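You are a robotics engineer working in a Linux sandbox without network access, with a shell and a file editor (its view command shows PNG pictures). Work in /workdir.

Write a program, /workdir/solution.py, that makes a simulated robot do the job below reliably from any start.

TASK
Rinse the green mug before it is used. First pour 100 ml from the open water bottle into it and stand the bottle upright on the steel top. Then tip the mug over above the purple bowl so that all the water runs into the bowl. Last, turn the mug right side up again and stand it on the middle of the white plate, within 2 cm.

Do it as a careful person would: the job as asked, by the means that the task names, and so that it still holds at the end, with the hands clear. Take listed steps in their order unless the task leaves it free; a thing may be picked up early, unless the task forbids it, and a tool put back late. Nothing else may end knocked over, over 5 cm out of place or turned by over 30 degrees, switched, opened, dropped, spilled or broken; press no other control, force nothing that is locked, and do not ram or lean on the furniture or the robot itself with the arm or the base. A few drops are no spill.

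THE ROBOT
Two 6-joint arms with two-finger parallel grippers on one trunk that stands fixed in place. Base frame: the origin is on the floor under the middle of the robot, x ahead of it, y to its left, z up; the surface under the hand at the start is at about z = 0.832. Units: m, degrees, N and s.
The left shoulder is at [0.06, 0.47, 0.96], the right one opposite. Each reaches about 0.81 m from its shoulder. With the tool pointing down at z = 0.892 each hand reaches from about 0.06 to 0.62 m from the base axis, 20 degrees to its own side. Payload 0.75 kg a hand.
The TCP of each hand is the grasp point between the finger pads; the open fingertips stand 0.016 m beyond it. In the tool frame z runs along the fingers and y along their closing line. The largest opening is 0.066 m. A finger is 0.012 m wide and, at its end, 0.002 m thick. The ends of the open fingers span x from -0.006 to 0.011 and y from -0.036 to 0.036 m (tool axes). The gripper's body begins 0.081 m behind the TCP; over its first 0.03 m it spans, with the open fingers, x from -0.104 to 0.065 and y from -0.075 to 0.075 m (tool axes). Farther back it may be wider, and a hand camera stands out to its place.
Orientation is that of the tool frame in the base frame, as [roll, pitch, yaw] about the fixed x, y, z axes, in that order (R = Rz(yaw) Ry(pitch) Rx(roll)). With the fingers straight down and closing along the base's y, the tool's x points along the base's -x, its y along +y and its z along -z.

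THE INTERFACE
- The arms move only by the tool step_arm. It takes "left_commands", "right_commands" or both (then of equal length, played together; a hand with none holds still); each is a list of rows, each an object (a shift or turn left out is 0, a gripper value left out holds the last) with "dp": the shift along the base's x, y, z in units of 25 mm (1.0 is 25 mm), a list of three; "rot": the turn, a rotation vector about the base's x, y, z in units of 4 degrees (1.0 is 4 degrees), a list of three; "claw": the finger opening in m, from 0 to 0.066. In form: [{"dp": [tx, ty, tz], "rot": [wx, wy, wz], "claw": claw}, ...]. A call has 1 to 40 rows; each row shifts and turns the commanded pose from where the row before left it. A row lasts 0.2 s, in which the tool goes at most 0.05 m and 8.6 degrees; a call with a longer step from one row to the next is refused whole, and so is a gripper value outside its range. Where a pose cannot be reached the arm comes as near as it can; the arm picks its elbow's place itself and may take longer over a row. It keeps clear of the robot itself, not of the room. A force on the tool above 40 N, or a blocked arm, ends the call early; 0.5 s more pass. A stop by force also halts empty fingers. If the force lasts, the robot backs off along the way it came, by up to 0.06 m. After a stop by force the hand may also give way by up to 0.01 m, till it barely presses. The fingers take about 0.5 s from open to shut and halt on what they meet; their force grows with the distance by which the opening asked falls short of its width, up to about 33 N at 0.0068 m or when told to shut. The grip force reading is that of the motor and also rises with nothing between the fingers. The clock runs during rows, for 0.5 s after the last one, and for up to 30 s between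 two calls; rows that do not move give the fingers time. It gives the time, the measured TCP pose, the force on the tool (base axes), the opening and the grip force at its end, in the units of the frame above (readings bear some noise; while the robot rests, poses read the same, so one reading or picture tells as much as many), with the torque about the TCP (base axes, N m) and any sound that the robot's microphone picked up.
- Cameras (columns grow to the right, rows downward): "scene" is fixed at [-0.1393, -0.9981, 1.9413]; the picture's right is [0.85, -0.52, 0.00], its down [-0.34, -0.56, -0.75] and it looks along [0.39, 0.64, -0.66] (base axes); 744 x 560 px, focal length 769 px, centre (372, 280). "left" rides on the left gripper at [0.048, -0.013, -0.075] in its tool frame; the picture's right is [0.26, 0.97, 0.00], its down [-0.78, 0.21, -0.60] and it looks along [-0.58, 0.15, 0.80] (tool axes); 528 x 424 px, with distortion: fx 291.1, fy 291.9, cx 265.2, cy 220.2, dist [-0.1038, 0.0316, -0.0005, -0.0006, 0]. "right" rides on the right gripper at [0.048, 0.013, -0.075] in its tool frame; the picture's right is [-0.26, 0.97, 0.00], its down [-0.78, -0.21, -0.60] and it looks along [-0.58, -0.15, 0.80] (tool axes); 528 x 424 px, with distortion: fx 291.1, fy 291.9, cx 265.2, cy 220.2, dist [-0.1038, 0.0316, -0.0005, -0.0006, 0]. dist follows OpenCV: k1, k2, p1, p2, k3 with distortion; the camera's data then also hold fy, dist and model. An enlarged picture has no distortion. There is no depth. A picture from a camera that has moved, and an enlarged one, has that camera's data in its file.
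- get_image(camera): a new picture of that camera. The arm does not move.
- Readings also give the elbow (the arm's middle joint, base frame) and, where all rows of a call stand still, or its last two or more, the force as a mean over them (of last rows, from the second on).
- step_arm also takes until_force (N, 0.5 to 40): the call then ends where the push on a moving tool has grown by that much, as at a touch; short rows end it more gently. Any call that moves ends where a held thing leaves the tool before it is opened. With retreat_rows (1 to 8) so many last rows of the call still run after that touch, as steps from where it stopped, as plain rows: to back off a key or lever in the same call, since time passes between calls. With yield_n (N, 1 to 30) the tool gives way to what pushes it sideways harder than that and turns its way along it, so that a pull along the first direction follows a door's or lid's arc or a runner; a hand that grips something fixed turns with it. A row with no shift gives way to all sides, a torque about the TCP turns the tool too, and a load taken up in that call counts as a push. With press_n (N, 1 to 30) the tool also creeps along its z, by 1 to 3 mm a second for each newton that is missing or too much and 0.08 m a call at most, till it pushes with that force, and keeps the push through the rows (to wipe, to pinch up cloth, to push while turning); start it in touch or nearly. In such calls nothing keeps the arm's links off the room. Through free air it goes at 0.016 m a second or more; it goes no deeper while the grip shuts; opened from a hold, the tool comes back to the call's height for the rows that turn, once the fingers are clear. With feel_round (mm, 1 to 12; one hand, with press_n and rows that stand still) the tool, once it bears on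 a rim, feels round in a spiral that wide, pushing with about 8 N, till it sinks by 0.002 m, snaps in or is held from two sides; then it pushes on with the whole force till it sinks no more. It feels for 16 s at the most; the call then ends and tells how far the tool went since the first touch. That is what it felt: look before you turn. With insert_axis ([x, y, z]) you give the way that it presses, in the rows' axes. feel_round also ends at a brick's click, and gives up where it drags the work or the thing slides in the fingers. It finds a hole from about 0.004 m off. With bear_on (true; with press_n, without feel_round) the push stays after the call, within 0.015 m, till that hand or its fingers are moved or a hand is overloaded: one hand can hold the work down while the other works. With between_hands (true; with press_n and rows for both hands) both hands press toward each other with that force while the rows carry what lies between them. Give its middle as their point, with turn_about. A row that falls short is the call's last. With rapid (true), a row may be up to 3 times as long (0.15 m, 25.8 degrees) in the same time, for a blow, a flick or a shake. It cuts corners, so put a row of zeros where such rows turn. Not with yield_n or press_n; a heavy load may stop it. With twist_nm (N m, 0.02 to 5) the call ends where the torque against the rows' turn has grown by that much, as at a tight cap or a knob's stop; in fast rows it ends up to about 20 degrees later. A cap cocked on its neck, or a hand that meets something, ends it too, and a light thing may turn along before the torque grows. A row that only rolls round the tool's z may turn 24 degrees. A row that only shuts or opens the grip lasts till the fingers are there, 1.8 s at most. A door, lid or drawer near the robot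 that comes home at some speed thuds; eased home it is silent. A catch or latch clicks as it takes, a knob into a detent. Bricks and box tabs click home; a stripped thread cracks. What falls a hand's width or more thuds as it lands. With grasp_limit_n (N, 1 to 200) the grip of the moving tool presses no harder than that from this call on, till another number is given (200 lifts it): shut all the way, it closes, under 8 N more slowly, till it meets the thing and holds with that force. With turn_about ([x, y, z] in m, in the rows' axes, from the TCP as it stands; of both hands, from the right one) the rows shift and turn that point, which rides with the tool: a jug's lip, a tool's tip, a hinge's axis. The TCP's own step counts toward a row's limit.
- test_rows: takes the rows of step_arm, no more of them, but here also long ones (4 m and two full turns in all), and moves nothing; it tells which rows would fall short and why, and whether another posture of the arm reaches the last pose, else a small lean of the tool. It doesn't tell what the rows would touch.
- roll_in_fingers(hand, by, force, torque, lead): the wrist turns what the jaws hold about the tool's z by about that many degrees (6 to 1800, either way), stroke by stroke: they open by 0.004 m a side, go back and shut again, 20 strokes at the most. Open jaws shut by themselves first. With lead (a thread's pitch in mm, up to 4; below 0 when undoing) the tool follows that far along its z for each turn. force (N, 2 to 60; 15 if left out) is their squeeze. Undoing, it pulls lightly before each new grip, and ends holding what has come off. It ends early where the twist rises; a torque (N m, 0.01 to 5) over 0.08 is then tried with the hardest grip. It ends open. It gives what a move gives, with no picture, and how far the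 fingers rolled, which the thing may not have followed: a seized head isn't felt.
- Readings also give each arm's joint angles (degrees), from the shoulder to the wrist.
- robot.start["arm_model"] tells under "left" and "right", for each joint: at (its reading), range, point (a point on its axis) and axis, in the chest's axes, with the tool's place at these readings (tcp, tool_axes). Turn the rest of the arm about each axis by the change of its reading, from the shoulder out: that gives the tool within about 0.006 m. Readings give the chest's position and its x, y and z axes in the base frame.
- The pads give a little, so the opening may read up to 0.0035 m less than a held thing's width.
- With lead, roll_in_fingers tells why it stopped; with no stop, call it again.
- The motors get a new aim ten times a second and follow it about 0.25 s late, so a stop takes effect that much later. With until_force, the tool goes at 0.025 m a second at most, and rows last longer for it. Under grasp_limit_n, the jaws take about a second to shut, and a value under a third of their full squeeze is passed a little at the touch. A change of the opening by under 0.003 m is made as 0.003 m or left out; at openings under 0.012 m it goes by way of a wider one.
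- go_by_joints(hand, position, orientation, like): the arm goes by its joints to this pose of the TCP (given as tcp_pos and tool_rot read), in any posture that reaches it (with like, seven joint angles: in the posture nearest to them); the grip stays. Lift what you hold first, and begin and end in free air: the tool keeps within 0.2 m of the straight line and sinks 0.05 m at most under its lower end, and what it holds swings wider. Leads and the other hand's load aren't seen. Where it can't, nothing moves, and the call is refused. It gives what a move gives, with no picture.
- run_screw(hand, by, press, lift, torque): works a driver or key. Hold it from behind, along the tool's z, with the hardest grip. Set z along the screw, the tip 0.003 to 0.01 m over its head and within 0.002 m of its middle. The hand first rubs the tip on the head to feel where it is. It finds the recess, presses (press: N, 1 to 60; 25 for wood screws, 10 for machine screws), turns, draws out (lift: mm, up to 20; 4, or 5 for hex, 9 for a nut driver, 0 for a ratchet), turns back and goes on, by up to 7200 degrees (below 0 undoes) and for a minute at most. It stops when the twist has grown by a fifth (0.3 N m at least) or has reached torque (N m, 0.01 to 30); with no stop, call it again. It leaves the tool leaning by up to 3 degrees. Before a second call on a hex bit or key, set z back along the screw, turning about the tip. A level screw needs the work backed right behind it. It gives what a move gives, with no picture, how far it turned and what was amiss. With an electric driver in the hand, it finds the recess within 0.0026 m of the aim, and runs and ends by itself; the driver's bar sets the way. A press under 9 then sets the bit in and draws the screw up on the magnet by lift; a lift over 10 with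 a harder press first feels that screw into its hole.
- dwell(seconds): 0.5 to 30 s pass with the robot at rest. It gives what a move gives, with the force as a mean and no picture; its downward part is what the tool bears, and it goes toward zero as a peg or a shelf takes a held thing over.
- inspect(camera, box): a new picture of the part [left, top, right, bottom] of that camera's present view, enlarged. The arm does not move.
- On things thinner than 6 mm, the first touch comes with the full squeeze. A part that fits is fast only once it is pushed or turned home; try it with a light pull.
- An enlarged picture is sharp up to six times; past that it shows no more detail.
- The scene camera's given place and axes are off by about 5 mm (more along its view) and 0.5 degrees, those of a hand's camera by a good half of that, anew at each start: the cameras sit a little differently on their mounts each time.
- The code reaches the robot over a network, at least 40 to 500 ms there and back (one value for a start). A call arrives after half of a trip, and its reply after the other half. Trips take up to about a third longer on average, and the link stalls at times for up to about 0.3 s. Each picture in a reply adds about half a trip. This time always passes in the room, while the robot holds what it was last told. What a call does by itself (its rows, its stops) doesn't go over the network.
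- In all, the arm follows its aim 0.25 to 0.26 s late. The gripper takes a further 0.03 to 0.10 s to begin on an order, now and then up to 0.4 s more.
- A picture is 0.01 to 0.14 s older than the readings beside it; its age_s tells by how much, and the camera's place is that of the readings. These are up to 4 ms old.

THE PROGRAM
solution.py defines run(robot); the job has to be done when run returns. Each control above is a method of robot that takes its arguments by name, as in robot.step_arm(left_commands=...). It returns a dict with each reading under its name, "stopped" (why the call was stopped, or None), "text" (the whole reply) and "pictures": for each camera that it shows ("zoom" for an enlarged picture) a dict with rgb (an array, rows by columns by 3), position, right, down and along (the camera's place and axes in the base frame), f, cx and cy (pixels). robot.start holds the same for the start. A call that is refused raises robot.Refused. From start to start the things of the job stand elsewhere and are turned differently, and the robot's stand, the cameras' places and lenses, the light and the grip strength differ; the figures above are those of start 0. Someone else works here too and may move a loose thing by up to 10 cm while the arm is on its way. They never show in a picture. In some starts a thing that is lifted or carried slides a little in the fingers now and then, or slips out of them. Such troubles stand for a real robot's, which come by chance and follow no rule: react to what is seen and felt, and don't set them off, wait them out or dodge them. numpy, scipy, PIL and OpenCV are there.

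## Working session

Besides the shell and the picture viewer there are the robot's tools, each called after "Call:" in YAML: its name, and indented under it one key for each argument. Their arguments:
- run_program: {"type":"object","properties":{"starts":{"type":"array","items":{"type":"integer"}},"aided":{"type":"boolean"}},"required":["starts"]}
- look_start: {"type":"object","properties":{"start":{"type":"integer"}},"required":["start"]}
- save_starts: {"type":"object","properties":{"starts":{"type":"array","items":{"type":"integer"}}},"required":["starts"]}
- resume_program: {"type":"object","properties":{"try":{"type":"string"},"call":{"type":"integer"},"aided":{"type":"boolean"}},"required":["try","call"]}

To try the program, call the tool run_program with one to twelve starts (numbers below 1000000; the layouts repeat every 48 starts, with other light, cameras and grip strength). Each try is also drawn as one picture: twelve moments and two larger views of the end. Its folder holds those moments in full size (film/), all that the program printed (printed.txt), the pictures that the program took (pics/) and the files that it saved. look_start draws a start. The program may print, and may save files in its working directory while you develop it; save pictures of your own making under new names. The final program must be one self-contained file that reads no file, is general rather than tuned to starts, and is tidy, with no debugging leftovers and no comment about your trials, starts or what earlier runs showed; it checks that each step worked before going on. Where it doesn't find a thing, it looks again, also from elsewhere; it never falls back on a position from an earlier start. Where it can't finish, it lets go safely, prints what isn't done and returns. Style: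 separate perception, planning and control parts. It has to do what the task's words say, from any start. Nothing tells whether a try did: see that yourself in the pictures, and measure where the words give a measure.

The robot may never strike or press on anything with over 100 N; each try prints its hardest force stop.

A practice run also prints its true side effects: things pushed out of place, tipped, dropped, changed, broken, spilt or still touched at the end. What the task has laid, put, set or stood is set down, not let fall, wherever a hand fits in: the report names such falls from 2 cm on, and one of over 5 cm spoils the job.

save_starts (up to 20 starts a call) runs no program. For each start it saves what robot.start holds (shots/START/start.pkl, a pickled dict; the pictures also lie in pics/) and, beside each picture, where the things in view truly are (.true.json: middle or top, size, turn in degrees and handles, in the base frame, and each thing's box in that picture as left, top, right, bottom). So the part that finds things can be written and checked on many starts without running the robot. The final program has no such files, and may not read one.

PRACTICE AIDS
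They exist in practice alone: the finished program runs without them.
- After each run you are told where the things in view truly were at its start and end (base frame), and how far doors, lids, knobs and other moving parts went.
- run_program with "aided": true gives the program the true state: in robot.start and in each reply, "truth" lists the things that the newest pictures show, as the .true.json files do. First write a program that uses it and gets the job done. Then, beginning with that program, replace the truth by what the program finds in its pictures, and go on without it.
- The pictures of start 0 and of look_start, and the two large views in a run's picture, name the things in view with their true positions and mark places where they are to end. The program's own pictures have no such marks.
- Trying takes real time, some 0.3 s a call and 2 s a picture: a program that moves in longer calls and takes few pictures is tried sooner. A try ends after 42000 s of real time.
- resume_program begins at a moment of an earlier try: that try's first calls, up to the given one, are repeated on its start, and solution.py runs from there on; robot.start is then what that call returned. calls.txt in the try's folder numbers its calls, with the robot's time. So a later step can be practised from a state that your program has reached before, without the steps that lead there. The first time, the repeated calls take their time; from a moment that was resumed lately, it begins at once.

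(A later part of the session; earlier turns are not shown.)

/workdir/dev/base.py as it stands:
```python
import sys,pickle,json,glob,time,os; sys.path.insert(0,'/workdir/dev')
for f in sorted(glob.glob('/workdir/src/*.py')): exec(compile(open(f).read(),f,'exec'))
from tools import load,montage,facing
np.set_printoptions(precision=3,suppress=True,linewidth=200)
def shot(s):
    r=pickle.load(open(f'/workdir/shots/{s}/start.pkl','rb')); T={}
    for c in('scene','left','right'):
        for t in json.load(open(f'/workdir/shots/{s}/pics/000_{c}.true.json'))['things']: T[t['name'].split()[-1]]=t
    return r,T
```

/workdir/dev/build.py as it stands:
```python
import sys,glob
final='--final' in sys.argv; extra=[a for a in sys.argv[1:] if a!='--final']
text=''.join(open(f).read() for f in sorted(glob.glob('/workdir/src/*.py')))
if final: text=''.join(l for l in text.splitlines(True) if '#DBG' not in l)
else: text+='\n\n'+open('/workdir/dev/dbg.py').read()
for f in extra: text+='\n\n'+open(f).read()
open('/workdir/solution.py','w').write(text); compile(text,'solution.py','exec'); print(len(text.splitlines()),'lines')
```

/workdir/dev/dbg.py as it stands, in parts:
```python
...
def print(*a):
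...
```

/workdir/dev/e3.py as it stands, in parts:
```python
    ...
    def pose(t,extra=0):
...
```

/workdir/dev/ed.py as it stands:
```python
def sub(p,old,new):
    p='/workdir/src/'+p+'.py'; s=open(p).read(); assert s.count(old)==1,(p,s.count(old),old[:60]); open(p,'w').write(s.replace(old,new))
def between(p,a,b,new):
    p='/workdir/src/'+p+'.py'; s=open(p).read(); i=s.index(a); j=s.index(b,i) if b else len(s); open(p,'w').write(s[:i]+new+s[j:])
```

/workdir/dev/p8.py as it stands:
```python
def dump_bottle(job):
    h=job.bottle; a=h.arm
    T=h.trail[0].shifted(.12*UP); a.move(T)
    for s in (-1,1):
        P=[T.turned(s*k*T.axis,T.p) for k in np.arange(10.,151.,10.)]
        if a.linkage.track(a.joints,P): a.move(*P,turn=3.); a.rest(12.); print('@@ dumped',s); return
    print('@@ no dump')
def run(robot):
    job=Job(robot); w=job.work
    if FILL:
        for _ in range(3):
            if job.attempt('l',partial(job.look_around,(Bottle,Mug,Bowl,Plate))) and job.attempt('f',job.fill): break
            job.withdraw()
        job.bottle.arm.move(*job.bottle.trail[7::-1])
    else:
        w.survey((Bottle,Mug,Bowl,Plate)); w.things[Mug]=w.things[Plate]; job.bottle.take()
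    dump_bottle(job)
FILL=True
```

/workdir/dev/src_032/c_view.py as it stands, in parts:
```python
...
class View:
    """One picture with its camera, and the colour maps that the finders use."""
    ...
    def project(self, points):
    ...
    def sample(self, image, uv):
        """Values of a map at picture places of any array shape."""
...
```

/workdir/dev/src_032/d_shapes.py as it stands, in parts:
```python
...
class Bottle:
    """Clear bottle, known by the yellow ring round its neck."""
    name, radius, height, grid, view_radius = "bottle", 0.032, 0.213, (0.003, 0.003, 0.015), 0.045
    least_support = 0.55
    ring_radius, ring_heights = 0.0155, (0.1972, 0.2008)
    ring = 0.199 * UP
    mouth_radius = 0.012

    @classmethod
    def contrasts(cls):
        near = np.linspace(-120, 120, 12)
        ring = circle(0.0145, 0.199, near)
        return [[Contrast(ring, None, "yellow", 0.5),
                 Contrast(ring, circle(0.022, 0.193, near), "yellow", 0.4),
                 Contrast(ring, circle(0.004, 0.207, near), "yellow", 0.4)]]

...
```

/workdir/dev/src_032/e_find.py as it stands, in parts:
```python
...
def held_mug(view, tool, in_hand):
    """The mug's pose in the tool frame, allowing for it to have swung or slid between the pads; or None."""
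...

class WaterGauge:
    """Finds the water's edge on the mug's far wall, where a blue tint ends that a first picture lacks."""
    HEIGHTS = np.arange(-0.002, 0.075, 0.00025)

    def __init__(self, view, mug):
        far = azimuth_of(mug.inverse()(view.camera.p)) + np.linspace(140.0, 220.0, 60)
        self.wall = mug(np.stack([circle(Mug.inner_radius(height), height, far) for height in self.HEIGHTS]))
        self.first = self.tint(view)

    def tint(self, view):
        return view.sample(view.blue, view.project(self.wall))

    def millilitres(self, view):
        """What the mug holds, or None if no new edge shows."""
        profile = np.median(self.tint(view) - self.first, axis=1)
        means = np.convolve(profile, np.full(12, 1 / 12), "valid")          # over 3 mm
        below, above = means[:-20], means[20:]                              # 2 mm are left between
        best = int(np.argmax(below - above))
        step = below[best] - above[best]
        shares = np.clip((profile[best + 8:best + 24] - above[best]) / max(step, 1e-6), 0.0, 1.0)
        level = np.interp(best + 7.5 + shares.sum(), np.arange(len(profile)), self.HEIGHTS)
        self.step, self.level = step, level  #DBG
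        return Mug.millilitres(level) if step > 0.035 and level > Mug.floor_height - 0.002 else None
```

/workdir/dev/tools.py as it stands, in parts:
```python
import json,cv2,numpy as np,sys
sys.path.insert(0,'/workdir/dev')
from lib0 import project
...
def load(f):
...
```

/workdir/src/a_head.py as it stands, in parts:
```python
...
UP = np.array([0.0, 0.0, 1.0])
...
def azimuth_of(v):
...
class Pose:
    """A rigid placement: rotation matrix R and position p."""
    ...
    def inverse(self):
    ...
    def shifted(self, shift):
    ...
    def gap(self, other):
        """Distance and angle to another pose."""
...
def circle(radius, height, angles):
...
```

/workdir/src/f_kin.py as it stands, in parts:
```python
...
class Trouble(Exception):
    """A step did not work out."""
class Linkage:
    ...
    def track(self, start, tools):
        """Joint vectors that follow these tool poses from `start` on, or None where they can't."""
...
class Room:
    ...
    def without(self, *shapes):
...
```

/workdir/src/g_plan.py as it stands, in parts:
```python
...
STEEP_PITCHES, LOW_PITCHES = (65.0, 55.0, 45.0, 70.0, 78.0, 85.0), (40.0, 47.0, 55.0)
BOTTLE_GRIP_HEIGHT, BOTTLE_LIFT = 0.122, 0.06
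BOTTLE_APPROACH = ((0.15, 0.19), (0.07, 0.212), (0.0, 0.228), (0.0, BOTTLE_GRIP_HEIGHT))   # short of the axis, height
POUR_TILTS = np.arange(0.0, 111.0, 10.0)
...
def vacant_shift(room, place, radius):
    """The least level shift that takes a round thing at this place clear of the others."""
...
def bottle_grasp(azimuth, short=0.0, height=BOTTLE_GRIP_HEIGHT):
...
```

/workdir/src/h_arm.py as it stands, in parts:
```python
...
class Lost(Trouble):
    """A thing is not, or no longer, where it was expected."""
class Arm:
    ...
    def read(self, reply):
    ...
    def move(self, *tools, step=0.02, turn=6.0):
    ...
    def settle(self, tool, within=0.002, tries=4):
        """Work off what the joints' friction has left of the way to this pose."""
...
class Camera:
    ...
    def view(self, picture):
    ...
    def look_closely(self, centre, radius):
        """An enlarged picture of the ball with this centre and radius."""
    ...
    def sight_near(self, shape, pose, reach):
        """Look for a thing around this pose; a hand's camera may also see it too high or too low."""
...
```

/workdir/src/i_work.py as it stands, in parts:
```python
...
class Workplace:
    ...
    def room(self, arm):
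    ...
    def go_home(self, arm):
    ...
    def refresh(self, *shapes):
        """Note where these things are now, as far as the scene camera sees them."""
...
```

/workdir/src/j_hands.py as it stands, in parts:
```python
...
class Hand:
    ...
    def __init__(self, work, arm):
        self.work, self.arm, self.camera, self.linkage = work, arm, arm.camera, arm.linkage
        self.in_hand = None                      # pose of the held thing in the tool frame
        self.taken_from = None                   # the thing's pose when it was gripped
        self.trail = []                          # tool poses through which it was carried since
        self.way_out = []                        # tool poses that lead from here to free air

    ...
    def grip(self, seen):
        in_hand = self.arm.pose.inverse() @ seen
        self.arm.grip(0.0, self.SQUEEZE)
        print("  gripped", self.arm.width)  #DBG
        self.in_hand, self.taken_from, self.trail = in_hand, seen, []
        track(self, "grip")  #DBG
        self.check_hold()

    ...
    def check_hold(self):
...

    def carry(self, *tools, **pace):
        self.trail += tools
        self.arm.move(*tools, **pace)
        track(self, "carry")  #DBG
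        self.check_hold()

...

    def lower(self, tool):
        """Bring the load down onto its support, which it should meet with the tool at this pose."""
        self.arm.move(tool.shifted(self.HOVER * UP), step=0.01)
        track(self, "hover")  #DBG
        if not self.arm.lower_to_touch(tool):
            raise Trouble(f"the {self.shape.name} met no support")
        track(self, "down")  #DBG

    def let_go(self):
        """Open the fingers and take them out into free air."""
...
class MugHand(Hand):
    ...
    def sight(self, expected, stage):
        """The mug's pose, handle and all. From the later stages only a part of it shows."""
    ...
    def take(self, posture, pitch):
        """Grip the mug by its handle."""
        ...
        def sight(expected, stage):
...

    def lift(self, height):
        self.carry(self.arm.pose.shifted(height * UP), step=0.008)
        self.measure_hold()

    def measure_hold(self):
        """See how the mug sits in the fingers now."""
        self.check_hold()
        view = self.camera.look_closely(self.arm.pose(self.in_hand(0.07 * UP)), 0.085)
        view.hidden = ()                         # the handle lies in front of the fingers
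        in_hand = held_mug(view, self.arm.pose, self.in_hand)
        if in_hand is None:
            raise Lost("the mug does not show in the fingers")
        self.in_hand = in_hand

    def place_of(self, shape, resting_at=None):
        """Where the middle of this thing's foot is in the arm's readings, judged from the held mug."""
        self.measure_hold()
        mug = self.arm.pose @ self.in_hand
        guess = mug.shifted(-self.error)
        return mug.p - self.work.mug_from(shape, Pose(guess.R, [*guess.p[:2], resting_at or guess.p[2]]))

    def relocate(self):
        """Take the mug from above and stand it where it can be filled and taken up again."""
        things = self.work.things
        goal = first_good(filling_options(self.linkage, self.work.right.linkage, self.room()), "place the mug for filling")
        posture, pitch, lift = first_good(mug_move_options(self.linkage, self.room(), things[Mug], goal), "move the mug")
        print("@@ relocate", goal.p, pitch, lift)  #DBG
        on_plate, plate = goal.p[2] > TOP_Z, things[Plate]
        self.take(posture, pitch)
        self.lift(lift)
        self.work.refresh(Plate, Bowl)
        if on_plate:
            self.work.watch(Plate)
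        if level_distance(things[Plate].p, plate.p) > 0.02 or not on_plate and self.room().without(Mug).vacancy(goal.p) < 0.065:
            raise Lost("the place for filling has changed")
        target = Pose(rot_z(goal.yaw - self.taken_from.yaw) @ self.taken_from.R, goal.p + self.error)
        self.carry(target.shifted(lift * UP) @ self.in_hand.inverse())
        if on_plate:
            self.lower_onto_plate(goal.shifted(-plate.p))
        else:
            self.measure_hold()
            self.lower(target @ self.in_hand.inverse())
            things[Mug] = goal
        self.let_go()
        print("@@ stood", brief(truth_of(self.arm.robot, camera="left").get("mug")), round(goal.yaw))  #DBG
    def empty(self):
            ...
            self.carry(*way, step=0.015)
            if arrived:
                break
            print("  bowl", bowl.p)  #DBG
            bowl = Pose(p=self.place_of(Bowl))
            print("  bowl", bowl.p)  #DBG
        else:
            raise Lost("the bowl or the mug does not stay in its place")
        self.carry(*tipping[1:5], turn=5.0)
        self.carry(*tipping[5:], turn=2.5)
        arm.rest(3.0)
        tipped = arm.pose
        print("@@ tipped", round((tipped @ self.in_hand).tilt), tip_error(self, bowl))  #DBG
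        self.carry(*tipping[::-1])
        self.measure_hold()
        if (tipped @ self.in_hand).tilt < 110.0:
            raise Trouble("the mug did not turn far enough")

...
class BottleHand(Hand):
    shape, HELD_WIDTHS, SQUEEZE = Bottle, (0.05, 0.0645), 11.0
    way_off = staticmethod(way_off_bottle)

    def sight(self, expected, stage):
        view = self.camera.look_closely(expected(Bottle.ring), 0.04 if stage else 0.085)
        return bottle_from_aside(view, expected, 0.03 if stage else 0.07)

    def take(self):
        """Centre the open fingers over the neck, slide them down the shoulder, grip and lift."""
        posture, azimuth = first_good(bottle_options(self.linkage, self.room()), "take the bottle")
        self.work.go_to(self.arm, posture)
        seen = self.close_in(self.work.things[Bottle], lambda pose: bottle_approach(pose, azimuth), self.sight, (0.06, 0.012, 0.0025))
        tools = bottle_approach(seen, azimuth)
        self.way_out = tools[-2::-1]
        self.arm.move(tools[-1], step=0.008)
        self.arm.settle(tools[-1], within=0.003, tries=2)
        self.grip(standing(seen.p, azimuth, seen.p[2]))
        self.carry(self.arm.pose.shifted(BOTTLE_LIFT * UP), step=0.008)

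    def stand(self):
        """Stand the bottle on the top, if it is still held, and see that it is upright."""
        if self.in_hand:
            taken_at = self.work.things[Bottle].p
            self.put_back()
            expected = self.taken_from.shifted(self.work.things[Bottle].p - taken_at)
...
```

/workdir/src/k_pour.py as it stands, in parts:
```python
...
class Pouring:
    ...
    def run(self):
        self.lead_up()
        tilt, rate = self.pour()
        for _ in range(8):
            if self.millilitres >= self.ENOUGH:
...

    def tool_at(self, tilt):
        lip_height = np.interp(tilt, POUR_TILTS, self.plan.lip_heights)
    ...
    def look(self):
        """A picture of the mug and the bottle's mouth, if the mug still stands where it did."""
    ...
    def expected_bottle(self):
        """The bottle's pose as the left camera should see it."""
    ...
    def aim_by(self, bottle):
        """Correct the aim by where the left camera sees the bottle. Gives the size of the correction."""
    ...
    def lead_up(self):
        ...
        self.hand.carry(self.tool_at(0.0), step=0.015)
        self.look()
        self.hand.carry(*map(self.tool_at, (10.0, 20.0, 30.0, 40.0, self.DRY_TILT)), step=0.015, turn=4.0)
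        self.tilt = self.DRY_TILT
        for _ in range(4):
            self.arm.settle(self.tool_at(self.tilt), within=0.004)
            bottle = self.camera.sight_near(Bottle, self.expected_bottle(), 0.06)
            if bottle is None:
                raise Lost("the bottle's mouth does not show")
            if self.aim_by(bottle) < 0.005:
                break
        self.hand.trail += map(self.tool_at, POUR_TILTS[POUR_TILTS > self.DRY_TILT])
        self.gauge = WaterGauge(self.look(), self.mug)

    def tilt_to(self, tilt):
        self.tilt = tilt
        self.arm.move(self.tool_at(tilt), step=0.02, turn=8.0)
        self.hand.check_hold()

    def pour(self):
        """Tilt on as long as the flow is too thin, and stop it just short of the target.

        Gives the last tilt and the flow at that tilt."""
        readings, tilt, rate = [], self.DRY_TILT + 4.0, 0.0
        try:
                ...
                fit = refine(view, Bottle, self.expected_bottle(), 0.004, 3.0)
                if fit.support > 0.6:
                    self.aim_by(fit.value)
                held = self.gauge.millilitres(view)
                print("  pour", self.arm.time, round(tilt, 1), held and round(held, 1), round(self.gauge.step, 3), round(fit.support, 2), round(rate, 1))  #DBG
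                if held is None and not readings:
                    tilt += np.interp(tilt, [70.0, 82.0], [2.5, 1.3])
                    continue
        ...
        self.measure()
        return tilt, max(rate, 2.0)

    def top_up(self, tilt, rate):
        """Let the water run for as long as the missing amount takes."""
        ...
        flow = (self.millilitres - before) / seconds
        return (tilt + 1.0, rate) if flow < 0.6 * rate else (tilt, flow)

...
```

View /tmp/m37.png

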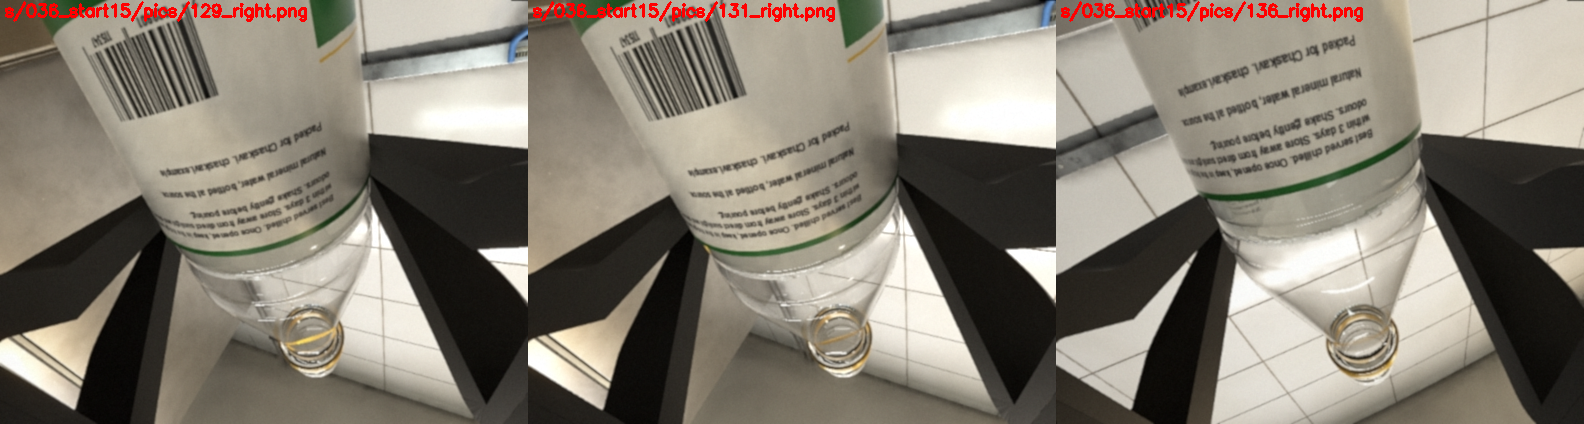

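```bash
cd /workdir && cat runs/036_start15/pics/129_right.json | cut -c1-600; sed -n 1,12p dev/tools.py | cut -c1-200; python3 - <<'EOF'
import sys; sys.path.insert(0,'/workdir/dev')
from ed import *
sub('e_find','''class WaterGauge:''','''def stripe_height(view, bottle):
    """How high the upper edge of the label's green stripe shows on a bottle at this pose; or None."""
    heights, near = np.arange(0.14, 0.06, -0.0005), azimuth_of(bottle.inverse()(view.camera.p)) + np.linspace(-35.0, 35.0, 15)
    uv = view.project(bottle(np.stack([circle(Bottle.radius, height, near) for height in heights])))
    green = view.sample(view.green, uv)
    green = green > np.percentile(green, 25) + 0.22
    edges = heights[np.argmax(green, axis=0)][green.any(axis=0)]
    return float(np.median(edges)) if len(edges) > 10 and np.ptp(np.percentile(edges, [25, 75])) < 0.008 else None


class WaterGauge:''')
EOF
cat > /tmp/q.py <<'EOF'
exec(open('/workdir/dev/base.py').read())
Rc=np.array([[-0.26,0.97,0],[-0.78,-0.21,-0.60],[-0.58,-0.15,0.80]]).T; cam=Pose(Rotation.from_matrix(Rc).as_matrix(),[.048,.013,-.075])
ih=bottle_grasp(0.).inverse()
for d in sorted(glob.glob('/workdir/runs/02[5-8]_*')+glob.glob('/workdir/runs/03[36]_*')):
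    out=[]
    for f in sorted(glob.glob(d+'/pics/*_right.png')):
        j=json.load(open(f[:-3]+'json')); j=j.get('camera',j) if isinstance(j.get('camera'),dict) else j
        if j['along'][2]<.25: continue
        j['rgb']=cv2.imread(f)[:,:,::-1]; v=View(j); h=stripe_height(v,v.camera@cam.inverse()@ih); out.append(h and round(h*1e3))
    print(d[-11:],out)
EOF
python3 /tmp/q.py
```

```text
{"position": [0.2433, -0.2831, 0.9063], "right": [0.4822, 0.8379, 0.2555], "down": [-0.6221, 0.1221, 0.7733], "along": [0.6168, -0.5319, 0.5802], "f": 291.1, "cx": 265.2, "cy": 220.2, "fy": 291.9, "dist": [-0.1038, 0.0316, -0.0005, -0.0006, 0], "model": "radial", "age_s": 0.08}
import json,cv2,numpy as np,sys
sys.path.insert(0,'/workdir/dev')
from lib0 import project
from mont import montage
def load(f):
    c=json.load(open(f[:-4]+'.json')); c={k:(np.array(v) if isinstance(v,list) else v) for k,v in c.items()}
    c['rgb']=cv2.imread(f)[:,:,::-1].copy(); return c
def facing(c,foot,hw=0.05,z0=-0.02,z1=0.23,res=0.00025):
    foot=np.array(foot,float); d=foot-c['position']; d[2]=0; d/=np.linalg.norm(d); s=np.array([d[1],-d[0],0])
    U,Z=np.meshgrid(np.arange(-hw,hw,res),np.arange(z1,z0,-res))
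    P=foot+U[...,None]*s+Z[...,None]*np.array([0,0,1.]); uv=project(c,P.reshape(-1,3)).reshape(*U.shape,2).astype(np.float32)
    im=cv2.remap(c['rgb'][:,:,::-1].copy(),uv[...,0]-.5,uv[...,1]-.5,cv2.INTER_CUBIC)
/025_start7 []
/025_start8 []
026_start10 []
/026_start6 []
/026_start8 []
/026_start9 []
027_start10 [113, 111, 110, 109, 109, 110]
/027_start6 [116, 116, 116, None, 116, 117]
/027_start8 [None, 120, 116, 116, 115, 116]
/027_start9 [110, 110, 110, 110, 110, 110, 112, 111, 110, 110, 111, 111, 112, 112, 112, 111, 112, 112, 109, 109, 109, 109, 109, 110, 109, 108, 108, 108, 108, 109]
028_start11 [117, 114, 114, 114]
028_start12 [107, 107, 107, 107, 107, 107]
028_start13 [118, 115, 115, 114, 114, 114]
028_start14 [110, 110, 110, 109, 110, 110]
028_start15 [113, 112, 112, 112, 112, 112]
/028_start9 []
033_start10 [111, 111, 110, 110, 110, 111]
033_start11 [116, 113, 113, 112, 104, 109, 109, 117, 115, 114, 114, 114, 119, 118, 118, 118, 118]
033_start13 [120, 119, 118, 118, 118, 118]
033_start15 [116, 115, 115, 115, 111, 111]
/033_start9 [111, 111, 111, 110, 111, 112]
036_start11 [116, 112, 112, 112]
036_start13 [118, 114, 114, 114]
036_start15 [112, 112, 98, 98]
```

```bash
cd /workdir && cat dev/pours.sh; for s in 11 15; do grep -h "^  pour\|measured\|^  aim" runs/036_start$s/log.txt | awk '/aim/{gsub(/[][]/," ");printf "(%.0f %.0f %.0f) ",$3,$4,$5} /pour/{printf "%s t%s %s s%s f%s r%s; ",$2,$3,$4,$5,$6,$7} /measured/{print}' | fold -w 220; done
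```

```text
for d in "$@"; do echo -n "$(basename $d): "; grep -h "^  pour\|measured" $d/log.txt | awk '/measured/{printf " =>%s", $3; next} $4!="None"{printf " %.1f|%s|%.0f", $2-t0,$3,$4; next} {t0=$2}'; echo; done
(-16 9 -8) (-7 7 9) (-0 1 0) 129.4 t49.0 None s0.003 f0.55 r0.0; (-1 -1 -0) 131.2 t51.5 None s0.002 f0.65 r0.0; (0 -0 -0) 133.1 t54.0 None s0.002 f0.62 r0.0; (-0 -0 -1) 134.9 t56.5 None s0.003 f0.6 r0.0; 136.7 t59.0 None
 s0.002 f0.58 r0.0; 138.5 t61.5 None s0.003 f0.54 r0.0; (-1 0 -0) 140.2 t64.0 None s0.003 f0.66 r0.0; (-0 0 1) 142.0 t66.5 None s0.002 f0.72 r0.0; (-0 1 -0) 143.8 t69.0 None s0.002 f0.66 r0.0; (-1 0 -1) 145.6 t71.5 None 
s0.003 f0.83 r0.0; (-1 -0 -0) 147.4 t73.8 None s0.002 f0.81 r0.0; (1 0 0) 149.1 t76.0 None s0.003 f0.81 r0.0; (0 -0 -0) 151.0 t77.9 None s0.003 f0.78 r0.0; (0 -0 -0) 152.8 t79.6 None s0.003 f0.84 r0.0; (0 -0 0) 154.5 t81
.1 None s0.024 f0.84 r0.0; (0 1 -0) 156.3 t82.5 None s0.021 f0.81 r0.0; (-0 -1 -1) 158.1 t83.8 38.7 s0.048 f0.86 r0.0; (2 -0 0) 160.0 t83.8 67.2 s0.099 f0.86 r13.8; @@ measured 66.4 0.132 23.08
@@ measured 73.7 0.133 25.06
@@ measured 82.9 0.137 27.55
@@ measured 100.6 0.142 32.29
(2 -6 -19) (-1 0 2) (-2 0 0) 116.5 t49.0 None s0.003 f0.63 r0.0; (-1 0 0) 117.7 t51.5 None s0.005 f0.63 r0.0; (-0 -0 1) 119.0 t54.0 None s0.004 f0.63 r0.0; (0 -0 -0) 120.2 t56.5 None s0.005 f0.68 r0.0; (1 -0 -1) 121.6 t5
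9.0 None s0.003 f0.69 r0.0; (1 -2 -3) 122.9 t61.5 None s0.005 f0.77 r0.0; (2 -1 -1) 124.1 t64.0 None s0.004 f0.76 r0.0; (-0 -0 -1) 125.4 t66.5 None s0.005 f0.73 r0.0; (0 -1 0) 126.7 t69.0 None s0.005 f0.7 r0.0; (0 -1 -0)
 127.9 t71.5 None s0.005 f0.72 r0.0; (0 -0 -0) 129.2 t73.8 None s0.006 f0.68 r0.0; (0 -0 -0) 130.5 t76.0 None s0.006 f0.66 r0.0; (-0 0 -0) 131.8 t77.9 None s0.005 f0.72 r0.0; (0 -1 -0) 133.0 t79.6 None s0.008 f0.67 r0.0;
 (0 -0 -0) 134.2 t81.1 None s0.006 f0.68 r0.0; (0 -0 -0) 135.6 t82.5 None s0.032 f0.67 r0.0; (0 -0 -0) 136.9 t83.8 48.1 s0.047 f0.65 r0.0; (0 -0 0) 138.1 t83.8 37.1 s0.077 f0.67 r20.9; (-0 -0 -0) 139.4 t83.8 47.5 s0.068 
f0.67 r12.0; (-0 0 -0) 140.7 t84.5 53.2 s0.073 f0.68 r0.0; (0 -0 -0) 141.9 t85.1 62.6 s0.1 f0.67 r6.2; (1 0 0) 143.2 t85.7 80.1 s0.126 f0.67 r6.0; @@ measured 82.5 0.134 27.44
@@ measured 93.5 0.139 30.39
@@ measured 97.7 0.131 31.51
```

```bash
cd /workdir && cat > dev/e10.py <<'EOF'
import sys; sys.path.insert(0,'/workdir/dev')
from ed import *
sub('g_plan','BOTTLE_GRIP_HEIGHT, BOTTLE_LIFT = 0.122, 0.06','BOTTLE_GRIP_HEIGHT, BOTTLE_LIFT = 0.102, 0.07')
sub('j_hands','''        self.taken_from = None                   # the thing's pose when it was gripped
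        self.trail = []                          # tool poses through which it was carried since
''','''        self.as_gripped = None                   # the same when it was gripped
        self.taken_from = None                   # the thing's pose when it was gripped
        self.trail = []                          # poses through which it was carried since
''')
sub('j_hands','self.in_hand, self.taken_from, self.trail = in_hand, seen, []','self.in_hand, self.as_gripped, self.taken_from, self.trail = in_hand, in_hand, seen, []')
between('j_hands','    def carry(self','    def lower(self','''    def measure_hold(self):
        """See how the load sits in the fingers now. Gives how far it has slid since the last look."""
        self.check_hold()
        before, self.in_hand = self.in_hand, self.seen_hold() or self.in_hand
        return self.slide_since(before)

    def slide_since(self, in_hand):
        return self.in_hand.inverse().gap(in_hand.inverse())[0]

    def check_seat(self, most_slide):
        print("    slide", self.shape.name, round(self.slide_since(self.as_gripped) * 1e3, 1))  #DBG
        if self.slide_since(self.as_gripped) > most_slide:
            raise Lost(f"the {self.shape.name} has slid too far in the fingers")

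    def lift(self, height):
        self.carry(self.arm.pose.shifted(height * UP), step=0.008)
        self.measure_hold()

    def carry(self, *tools, **pace):
        self.trail += [tool @ self.in_hand for tool in tools]
        self.arm.move(*tools, **pace)
        track(self, "carry")  #DBG
        self.check_hold()

    def put_back(self):
        """Retrace the trail and stand the load where it was taken, or beside what has been moved there."""
        work, shape, arm = self.work, self.shape, self.arm
        work.refresh(Plate, Bowl)
        shift = vacant_shift(self.room().without(shape), work.things[shape].p, shape.radius)
        remoteness = [np.dot(pose.gap(arm.pose @ self.in_hand), [1.0, 0.002]) for pose in self.trail]
        for leg in self.trail[int(np.argmin(remoteness)):0:-1], [self.trail[0].shifted(shift)]:
            self.measure_hold()
            if leg:
                arm.move(*(pose @ self.in_hand.inverse() for pose in leg))
        self.measure_hold()
        self.lower(self.taken_from.shifted(shift) @ self.in_hand.inverse())
        work.things[shape], self.taken_from, self.trail = work.things[shape].shifted(shift), self.taken_from.shifted(shift), []
        self.let_go()

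''')
between('j_hands','''    def lift(self, height):
        self.carry(self.arm.pose.shifted(height * UP), step=0.008)
        self.measure_hold()

    def measure_hold(self):
        """See how the mug''','    def place_of(','''    def seen_hold(self):
        view = self.camera.look_closely(self.arm.pose(self.in_hand(0.07 * UP)), 0.085)
        view.hidden = ()                         # the handle lies in front of the fingers
        return held_mug(view, self.arm.pose, self.in_hand)

''')
sub('j_hands','''        self.carry(*tipping[1:5], turn=5.0)
''','''        self.measure_hold()
        self.check_seat(0.012)
        self.carry(*tipping[1:5], turn=5.0)
''')
between('j_hands','''        self.carry(self.arm.pose.shifted(BOTTLE_LIFT * UP), step=0.008)''',None,'''        self.stripe = stripe_height(self.camera.look(), self.arm.pose @ self.in_hand) or Bottle.stripe_height
        self.lift(BOTTLE_LIFT)

    def seen_hold(self):
        stripe = stripe_height(self.camera.look(), self.arm.pose @ self.as_gripped)
        print("  stripe", self.stripe, stripe)  #DBG
        return stripe and self.as_gripped @ Pose(p=min(stripe - self.stripe, 0.003) * UP)

    def stand(self):
        """Stand the bottle on the top and see that it is upright. One that fell there is taken again."""
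        if self.trail:
            if self.in_hand is None:
                self.take()
            self.put_back()
            if self.sight(Pose(p=self.taken_from.p), 0) is None:
                raise Lost("the bottle does not show upright")
        self.work.go_home(self.arm)
''')
sub('j_hands','''    way_off = staticmethod(way_off_bottle)
''','''    way_off = staticmethod(way_off_bottle)
    stripe = None                                # height at which the label's stripe showed on gripping
''')
sub('d_shapes','''    mouth_radius = 0.012
''','''    mouth_radius, stripe_height = 0.012, 0.113
''')
# pouring
between('k_pour','''        tilt, rate = self.pour()
''','    def tool_at','''        tilt, rate = self.DRY_TILT + 4.0, None
        for _ in range(12):
            tilt, rate = self.top_up(tilt, rate) if rate else self.pour(tilt)
            if self.millilitres >= self.ENOUGH:
                return
            if rate is None or self.has_slid():
                self.take_aim()
        raise Trouble("the water does not run")

    def has_slid(self):
        return self.hand.measure_hold() > 0.006

''')
between('k_pour','''        self.look()
        self.hand.carry(*map''','    def tilt_to','''        self.look()
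        self.hand.measure_hold()
        self.hand.carry(*map(self.tool_at, (10.0, 20.0, 30.0, 40.0, self.DRY_TILT)), step=0.015, turn=4.0)
        self.tilt = self.DRY_TILT
        self.take_aim()
        self.hand.trail += [self.tool_at(tilt) @ self.hand.in_hand for tilt in POUR_TILTS[POUR_TILTS > self.DRY_TILT]]
        self.gauge = WaterGauge(self.look(), self.mug)

    def take_aim(self):
        """Search for the bottle's mouth while nothing runs, and bring it to its place."""
        self.hand.measure_hold()
        self.hand.check_seat(0.02 if self.millilitres < 60.0 else 0.033)
        for _ in range(4):
            self.arm.settle(self.tool_at(self.tilt), within=0.004)
            bottle = self.camera.sight_near(Bottle, self.expected_bottle(), 0.06)
            if bottle is None:
                raise Lost("the bottle's mouth does not show")
            if self.aim_by(bottle) < 0.005:
                break

''')
sub('k_pour','def pour(self):','def pour(self, tilt):')
sub('k_pour','''Gives the last tilt and the flow at that tilt."""
        readings, tilt, rate = [], self.DRY_TILT + 4.0, 0.0''','''Gives the last tilt and the flow at that tilt; no flow if the bottle slid in the fingers."""
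        readings, rate, slid = [], 0.0, False
        caution = np.interp(self.millilitres, [20.0, 70.0], [1.0, 0.4])''')
sub('k_pour','''                if fit.support > 0.6:
                    self.aim_by(fit.value)
''','''                slid = (fit.support < 0.55 or self.aim_by(fit.value) > 0.005) and self.has_slid()
                if slid:
                    break
''')
sub('k_pour','tilt += np.interp(tilt, [70.0, 82.0], [2.5, 1.3])','tilt += caution * np.interp(tilt, [70.0, 82.0], [2.5, 1.3])')
sub('k_pour','return tilt, max(rate, 2.0)','return (tilt - 3.0, None) if slid else (tilt, max(rate, 2.0))')
sub('k_pour','''        return (tilt + 1.0, rate) if flow < 0.6 * rate else (tilt, flow)''','''        return (tilt + 1.0, rate) if flow < 0.6 * rate else (tilt, flow)''')
s=open('/workdir/dev/p8.py').read().replace('FILL=True','FILL=False').replace('T=h.trail[0].shifted(.12*UP)','T=(h.trail[0]@h.in_hand.inverse()).shifted(.12*UP)').replace('*job.bottle.trail[7::-1]','*[p@job.bottle.in_hand.inverse() for p in job.bottle.trail[7::-1]]'); open('/workdir/dev/p8.py','w').write(s)
EOF
python3 dev/e10.py && python3 dev/build.py dev/p8.py && python3 dev/lint.py | tail -3;  (python3 dev/t3.py 'range(0,48,2)' > /tmp/a.txt & python3 dev/t3.py 'range(1,48,2)' > /tmp/b.txt; wait; cat /tmp/a.txt /tmp/b.txt | sort -n | grep "bot\|place -")
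```

```text
2018 lines
undefined set()
once ['__call__', '__matmul__']
10 [0.319 0.185 0.832] 0.7 0.048 (65.0, 0.06) -41 40.0 place 0.84/6 bot 0.84/3 pour 0.85/5 2s
16 [0.29  0.183 0.832] 0.69 0.045 (65.0, 0.06) -34 40.0 place 0.81/7 bot 0.81/3 3s
17 [0.289 0.146 0.832] 0.66 0.052 (65.0, 0.06) -28 40.0 place 0.87/9 bot 0.87/6 7s
18 [ 0.305 -0.014  0.841] 0.52 -0.14 (65.0, 0.06) -39 40.0 place 0.80/4 bot 0.90/3 3s
35 [0.319 0.184 0.832] 0.7 0.08 (65.0, 0.06) 65 40.0 place 0.87/9 bot 0.87/6 pour 0.87/5 rinse 0.74/24 5s
42 [0.3   0.185 0.832] 0.7 0.047 (65.0, 0.06) 8 40.0 place 0.85/8 bot 0.85/6 6s
```

Call:
run_program:
  starts: [11,13]
  aided: true

```text
start 11: the program ran to its end; ended at 64 s after 31 calls; force stops 0; side effects: water tipped; spilled 29 ml or g; water is still touched; something was spilt; picture: runs/038_start11/film.png
truly, at the start (base frame, m): sparkling water bottle middle [0.299, -0.211, 0.938], turned 12.0 degrees; mug middle [0.244, 0.313, 0.88], turned -90.0 degrees; steel draining top top [0.54, -0.01, 0.832], turned -90.0 degrees; purple mixing bowl middle [0.695, 0.158, 0.879], turned -54.0 degrees; dinner plate middle [0.358, 0.058, 0.844], turned 164.0 degrees; lid middle [0.48, -0.25, 0.838], turned -90.0 degrees
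truly, at the end (base frame, m): sparkling water bottle middle [0.299, -0.207, 1.129], turned -21.0 degrees; mug middle [0.244, 0.313, 0.88], turned -90.0 degrees; steel draining top top [0.54, -0.01, 0.832], turned -90.0 degrees; purple mixing bowl middle [0.695, 0.158, 0.879], turned -54.0 degrees; dinner plate middle [0.358, 0.058, 0.844], turned 164.0 degrees; lid middle [0.48, -0.25, 0.838], turned -90.0 degrees
@@ dumped -1

start 13: the program ran to its end; ended at 57 s after 28 calls; force stops 0; side effects: water tipped; spilled 123 ml or g; water is still touched; something was spilt; picture: runs/038_start13/film.png
truly, at the start (base frame, m): sparkling water bottle middle [0.27, -0.176, 0.938], turned 103.0 degrees; mug middle [0.258, 0.254, 0.879], turned -90.0 degrees; steel draining top top [0.54, 0.09, 0.832], turned -90.0 degrees; purple mixing bowl middle [0.771, 0.364, 0.879], turned 118.0 degrees; dinner plate middle [0.392, 0.033, 0.844], turned -91.0 degrees; tap spout middle [0.733, -0.569, 1.132], turned to 0.0 degrees (shut 0.0, open -50.0)
truly, at the end (base frame, m): sparkling water bottle middle [0.273, -0.175, 1.131], turned -112.0 degrees; mug middle [0.258, 0.254, 0.879], turned -90.0 degrees; steel draining top top [0.54, 0.09, 0.832], turned -90.0 degrees; purple mixing bowl middle [0.771, 0.364, 0.879], turned 118.0 degrees; dinner plate middle [0.392, 0.033, 0.844], turned -91.0 degrees; lid middle [0.48, -0.15, 0.838], turned -90.0 degrees
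truly, parts that move: tap spout turns from 0 (shut) to -50 (open) degrees: 0 at the start, 0 to 0 on the way, 0 at the end
@@ dumped -1
```

```bash
cd /workdir && cat > dev/p7.py <<'EOF'
def run(robot):
    R=Rotation.from_euler('xyz',robot.start['right_tool_rot'],degrees=True).as_matrix()
    robot.step_arm(right_commands=[{'rot':(1.25*R[:,2]).tolist()}]*11)
    for k in range(11):
        robot.dwell(seconds=25.); robot.step_arm(right_commands=[{'rot':(-1.25*R[:,2]).tolist()}])
    robot.dwell(seconds=30.)
EOF
python3 dev/build.py dev/p7.py
```

```text
2006 lines
```

Call:
resume_program:
  try: "038_start11"
  call: 31

```text
start 11: the simulator could not run this start; take another
```

Call:
resume_program:
  try: "036_start11"
  call: 164

```text
start 11: the simulator could not run this start; take another
```

Call:
resume_program:
  try: "038_start13"
  call: 28

```text
start 13: the simulator could not run this start; take another
```

Call:
resume_program:
  try: "036_start13"
  call: 166

```text
start 13: the program ran to its end; ended at 522 s after 24 calls; force stops 0; side effects: water tipped; spilled 125 ml or g; water is still touched; something was spilt; picture: runs/042_start13/film.png
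truly, at the start (base frame, m): sparkling water bottle middle [0.27, -0.176, 0.938], turned 103.0 degrees; mug middle [0.258, 0.254, 0.879], turned -90.0 degrees; steel draining top top [0.54, 0.09, 0.832], turned -90.0 degrees; purple mixing bowl middle [0.771, 0.364, 0.879], turned 118.0 degrees; dinner plate middle [0.392, 0.033, 0.844], turned -91.0 degrees; tap spout middle [0.733, -0.569, 1.132], turned to 0.0 degrees (shut 0.0, open -50.0)
truly, at the end (base frame, m): sparkling water bottle middle [0.268, -0.185, 1.156], turned -114.0 degrees; mug middle [0.357, 0.014, 0.886], turned 162.0 degrees; steel draining top top [0.54, 0.09, 0.832], turned -90.0 degrees; purple mixing bowl middle [0.771, 0.364, 0.879], turned 118.0 degrees; dinner plate middle [0.392, 0.033, 0.844], turned -91.0 degrees; lid middle [0.48, -0.15, 0.838], turned -90.0 degrees
truly, parts that move: tap spout turns from 0 (shut) to -50 (open) degrees: 0 at the start, 0 to 0 on the way, 0 at the end
```

```bash
cd /workdir && sed -i 's/T=(h.trail\[0\]@h.in_hand.inverse()).shifted(.12\*UP); a.move(T)/T=(h.trail[0]@h.in_hand.inverse()).shifted(.04*UP); a.move(T); T=Pose(pointing(5.,0.,False),[.62,-.29,1.03]); a.move(T); print("@@ free",h.room().without(Bottle,Lid).vacancy(np.array([.61,-.16])))/; s/a.move(\*P,turn=3.); a.rest(12.)/a.move(*P,turn=1.); a.rest(25.)/; s/np.arange(10.,151.,10.)/np.arange(10.,131.,10.)/' dev/p8.py && python3 dev/build.py dev/p8.py && head -8 dev/p8.py
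```

```text
2018 lines
def dump_bottle(job):
    h=job.bottle; a=h.arm
    T=(h.trail[0]@h.in_hand.inverse()).shifted(.04*UP); a.move(T); T=Pose(pointing(5.,0.,False),[.62,-.29,1.03]); a.move(T); print("@@ free",h.room().without(Bottle,Lid).vacancy(np.array([.61,-.16])))
    for s in (-1,1):
        P=[T.turned(s*k*T.axis,T.p) for k in np.arange(10.,131.,10.)]
        if a.linkage.track(a.joints,P): a.move(*P,turn=1.); a.rest(25.); print('@@ dumped',s); return
    print('@@ no dump')
def run(robot):
```

Call:
run_program:
  starts: [14,3]
  aided: true

```text
start 14: the program ran to its end; ended at 89 s after 36 calls; force stops 0; side effects: water tipped; spilled 283 ml or g; water is still touched; something was spilt; picture: runs/043_start14/film.png
truly, at the start (base frame, m): sparkling water bottle middle [0.32, -0.253, 0.938], turned 71.0 degrees; mug middle [0.257, 0.195, 0.879], turned -90.0 degrees; steel draining top top [0.54, -0.01, 0.832], turned -90.0 degrees; purple mixing bowl middle [0.736, 0.156, 0.879], turned 22.0 degrees; dinner plate middle [0.413, -0.035, 0.844], turned -179.0 degrees; lid middle [0.48, -0.25, 0.838], turned -90.0 degrees
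truly, at the end (base frame, m): sparkling water bottle middle [0.631, -0.297, 1.04], turned -90.0 degrees; mug middle [0.257, 0.195, 0.879], turned -90.0 degrees; steel draining top top [0.54, -0.01, 0.832], turned -90.0 degrees; purple mixing bowl middle [0.736, 0.156, 0.879], turned 22.0 degrees; dinner plate middle [0.413, -0.035, 0.844], turned -179.0 degrees; lid middle [0.48, -0.25, 0.838], turned -90.0 degrees; blue peeler middle [0.877, -0.148, 0.995], turned -90.0 degrees; tap spout middle [0.733, -0.669, 1.132], turned to 0.0 degrees (shut 0.0, open -50.0); tap lever middle [0.778, -0.721, 1.007], turned to -0.0 degrees (shut 0.0, open 36.0)
truly, parts that move: tap spout turns from 0 (shut) to -50 (open) degrees: 0 at the start, 0 to 0 on the way, 0 at the end; tap lever turns from 0 (shut) to 36 (open) degrees: -0 at the start, -0 to -0 on the way, -0 at the end
@@ free 0.08585210873091337
@@ dumped -1

start 3: the program ran to its end; ended at 85 s after 36 calls; force stops 0; side effects: water tipped; spilled 347 ml or g; water is still touched; something was spilt; picture: runs/043_start3/film.png
truly, at the start (base frame, m): sparkling water bottle middle [0.327, -0.253, 0.938], turned 70.0 degrees; mug middle [0.319, 0.286, 0.879], turned -90.0 degrees; steel draining top top [0.54, -0.01, 0.832], turned -90.0 degrees; purple mixing bowl middle [0.696, 0.197, 0.879], turned 165.0 degrees; dinner plate middle [0.341, 0.039, 0.844], turned -81.0 degrees; lid middle [0.48, -0.25, 0.838], turned -90.0 degrees
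truly, at the end (base frame, m): sparkling water bottle middle [0.629, -0.302, 1.042], turned -86.0 degrees; mug middle [0.319, 0.286, 0.879], turned -90.0 degrees; steel draining top top [0.54, -0.01, 0.832], turned -90.0 degrees; purple mixing bowl middle [0.696, 0.197, 0.879], turned 165.0 degrees; dinner plate middle [0.341, 0.039, 0.844], turned -81.0 degrees; lid middle [0.48, -0.25, 0.838], turned -90.0 degrees; blue peeler middle [0.877, -0.148, 0.995], turned -90.0 degrees; tap spout middle [0.733, -0.669, 1.132], turned to 0.0 degrees (shut 0.0, open -50.0); tap lever middle [0.778, -0.721, 1.007], turned to -0.0 degrees (shut 0.0, open 36.0)
truly, parts that move: tap spout turns from 0 (shut) to -50 (open) degrees: 0 at the start, 0 to 0 on the way, 0 at the end; tap lever turns from 0 (shut) to 36 (open) degrees: -0 at the start, -0 to -0 on the way, -0 at the end
@@ free 0.21017190803487534
@@ dumped -1
```

```bash
cd /workdir && sed -i 's/^FILL=False/FILL=True/' dev/p8.py && python3 dev/build.py dev/p8.py
```

```text
2018 lines
```

Call:
run_program:
  starts: [14,3]
  aided: true

```text
start 14: the program crashed; ended at 56 s after 48 calls; force stops 0; side effects: none; picture: runs/044_start14/film.png
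truly, at the start (base frame, m): sparkling water bottle middle [0.32, -0.253, 0.938], turned 71.0 degrees; mug middle [0.257, 0.195, 0.879], turned -90.0 degrees; steel draining top top [0.54, -0.01, 0.832], turned -90.0 degrees; purple mixing bowl middle [0.736, 0.156, 0.879], turned 22.0 degrees; dinner plate middle [0.413, -0.035, 0.844], turned -179.0 degrees; lid middle [0.48, -0.25, 0.838], turned -90.0 degrees
truly, at the end (base frame, m): sparkling water bottle middle [0.32, -0.253, 0.938], turned 71.0 degrees; mug middle [0.257, 0.195, 0.879], turned -90.0 degrees; steel draining top top [0.54, -0.01, 0.832], turned -90.0 degrees; purple mixing bowl middle [0.736, 0.156, 0.879], turned 22.0 degrees; dinner plate middle [0.413, -0.035, 0.844], turned -179.0 degrees; lid middle [0.48, -0.25, 0.838], turned -90.0 degrees
Trouble while trying to f: found no way to place the mug for filling
Trouble while trying to f: found no way to place the mug for filling
Trouble while trying to f: found no way to place the mug for filling
Traceback (most recent call last):
  File "solution.py", line 2017, in run
    dump_bottle(job)
    ~~~~~~~~~~~^^^^^
  File "solution.py", line 2003, in dump_bottle
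    T=(h.trail[0]@h.in_hand.inverse()).shifted(.04*UP); a.move(T); T=Pose(pointing(5.,0.,False),[.62,-.29,1.03]); a.move(T); print("@@ free",h.room().without(Bottle,Lid).vacancy(np.array([.61,-.16])))
       ~~~~~~~^^^
IndexError: list index out of range

start 3: the program ran to its end; ended at 326 s after 360 calls; force stops 0; side effects: water tipped; spilled 242 ml or g; water is still touched; something was spilt; picture: runs/044_start3/film.png
truly, at the start (base frame, m): sparkling water bottle middle [0.327, -0.253, 0.938], turned 70.0 degrees; mug middle [0.319, 0.286, 0.879], turned -90.0 degrees; steel draining top top [0.54, -0.01, 0.832], turned -90.0 degrees; purple mixing bowl middle [0.696, 0.197, 0.879], turned 165.0 degrees; dinner plate middle [0.341, 0.039, 0.844], turned -81.0 degrees; lid middle [0.48, -0.25, 0.838], turned -90.0 degrees
truly, at the end (base frame, m): sparkling water bottle middle [0.63, -0.296, 1.039], turned -124.0 degrees; mug middle [0.312, 0.018, 0.886], turned 160.0 degrees; steel draining top top [0.54, -0.01, 0.832], turned -90.0 degrees; purple mixing bowl middle [0.696, 0.197, 0.879], turned 165.0 degrees; dinner plate middle [0.341, 0.039, 0.844], turned -81.0 degrees; lid middle [0.48, -0.25, 0.838], turned -90.0 degrees; blue peeler middle [0.877, -0.148, 0.995], turned -90.0 degrees
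truly, parts that move: tap lever turns from 0 (shut) to 36 (open) degrees: -0 at the start, -0 to -0 on the way, -0 at the end
@@ relocate [0.3131 0.009  0.841 ] 65.0 0.06
Trouble while trying to f: the mug is not where it was
@@ relocate [0.3131 0.009  0.841 ] 65.0 0.06
@@ stood ([0.312, 0.018, 0.886], 0) 159
Trouble while trying to f: the bottle has slid too far in the fingers
Trouble while trying to put the bottle down: the bottle met no support
Trouble while trying to put the bottle down: the bottle met no support
Trouble while trying to put the bottle down: the bottle met no support
@@ measured 92.3 0.152 30.06
@@ measured 109.2 0.155 34.6
@@ free 0.21017868429632985
@@ dumped -1
```

```bash
cd /workdir && python3 dev/build.py
```

```text
1998 lines
```

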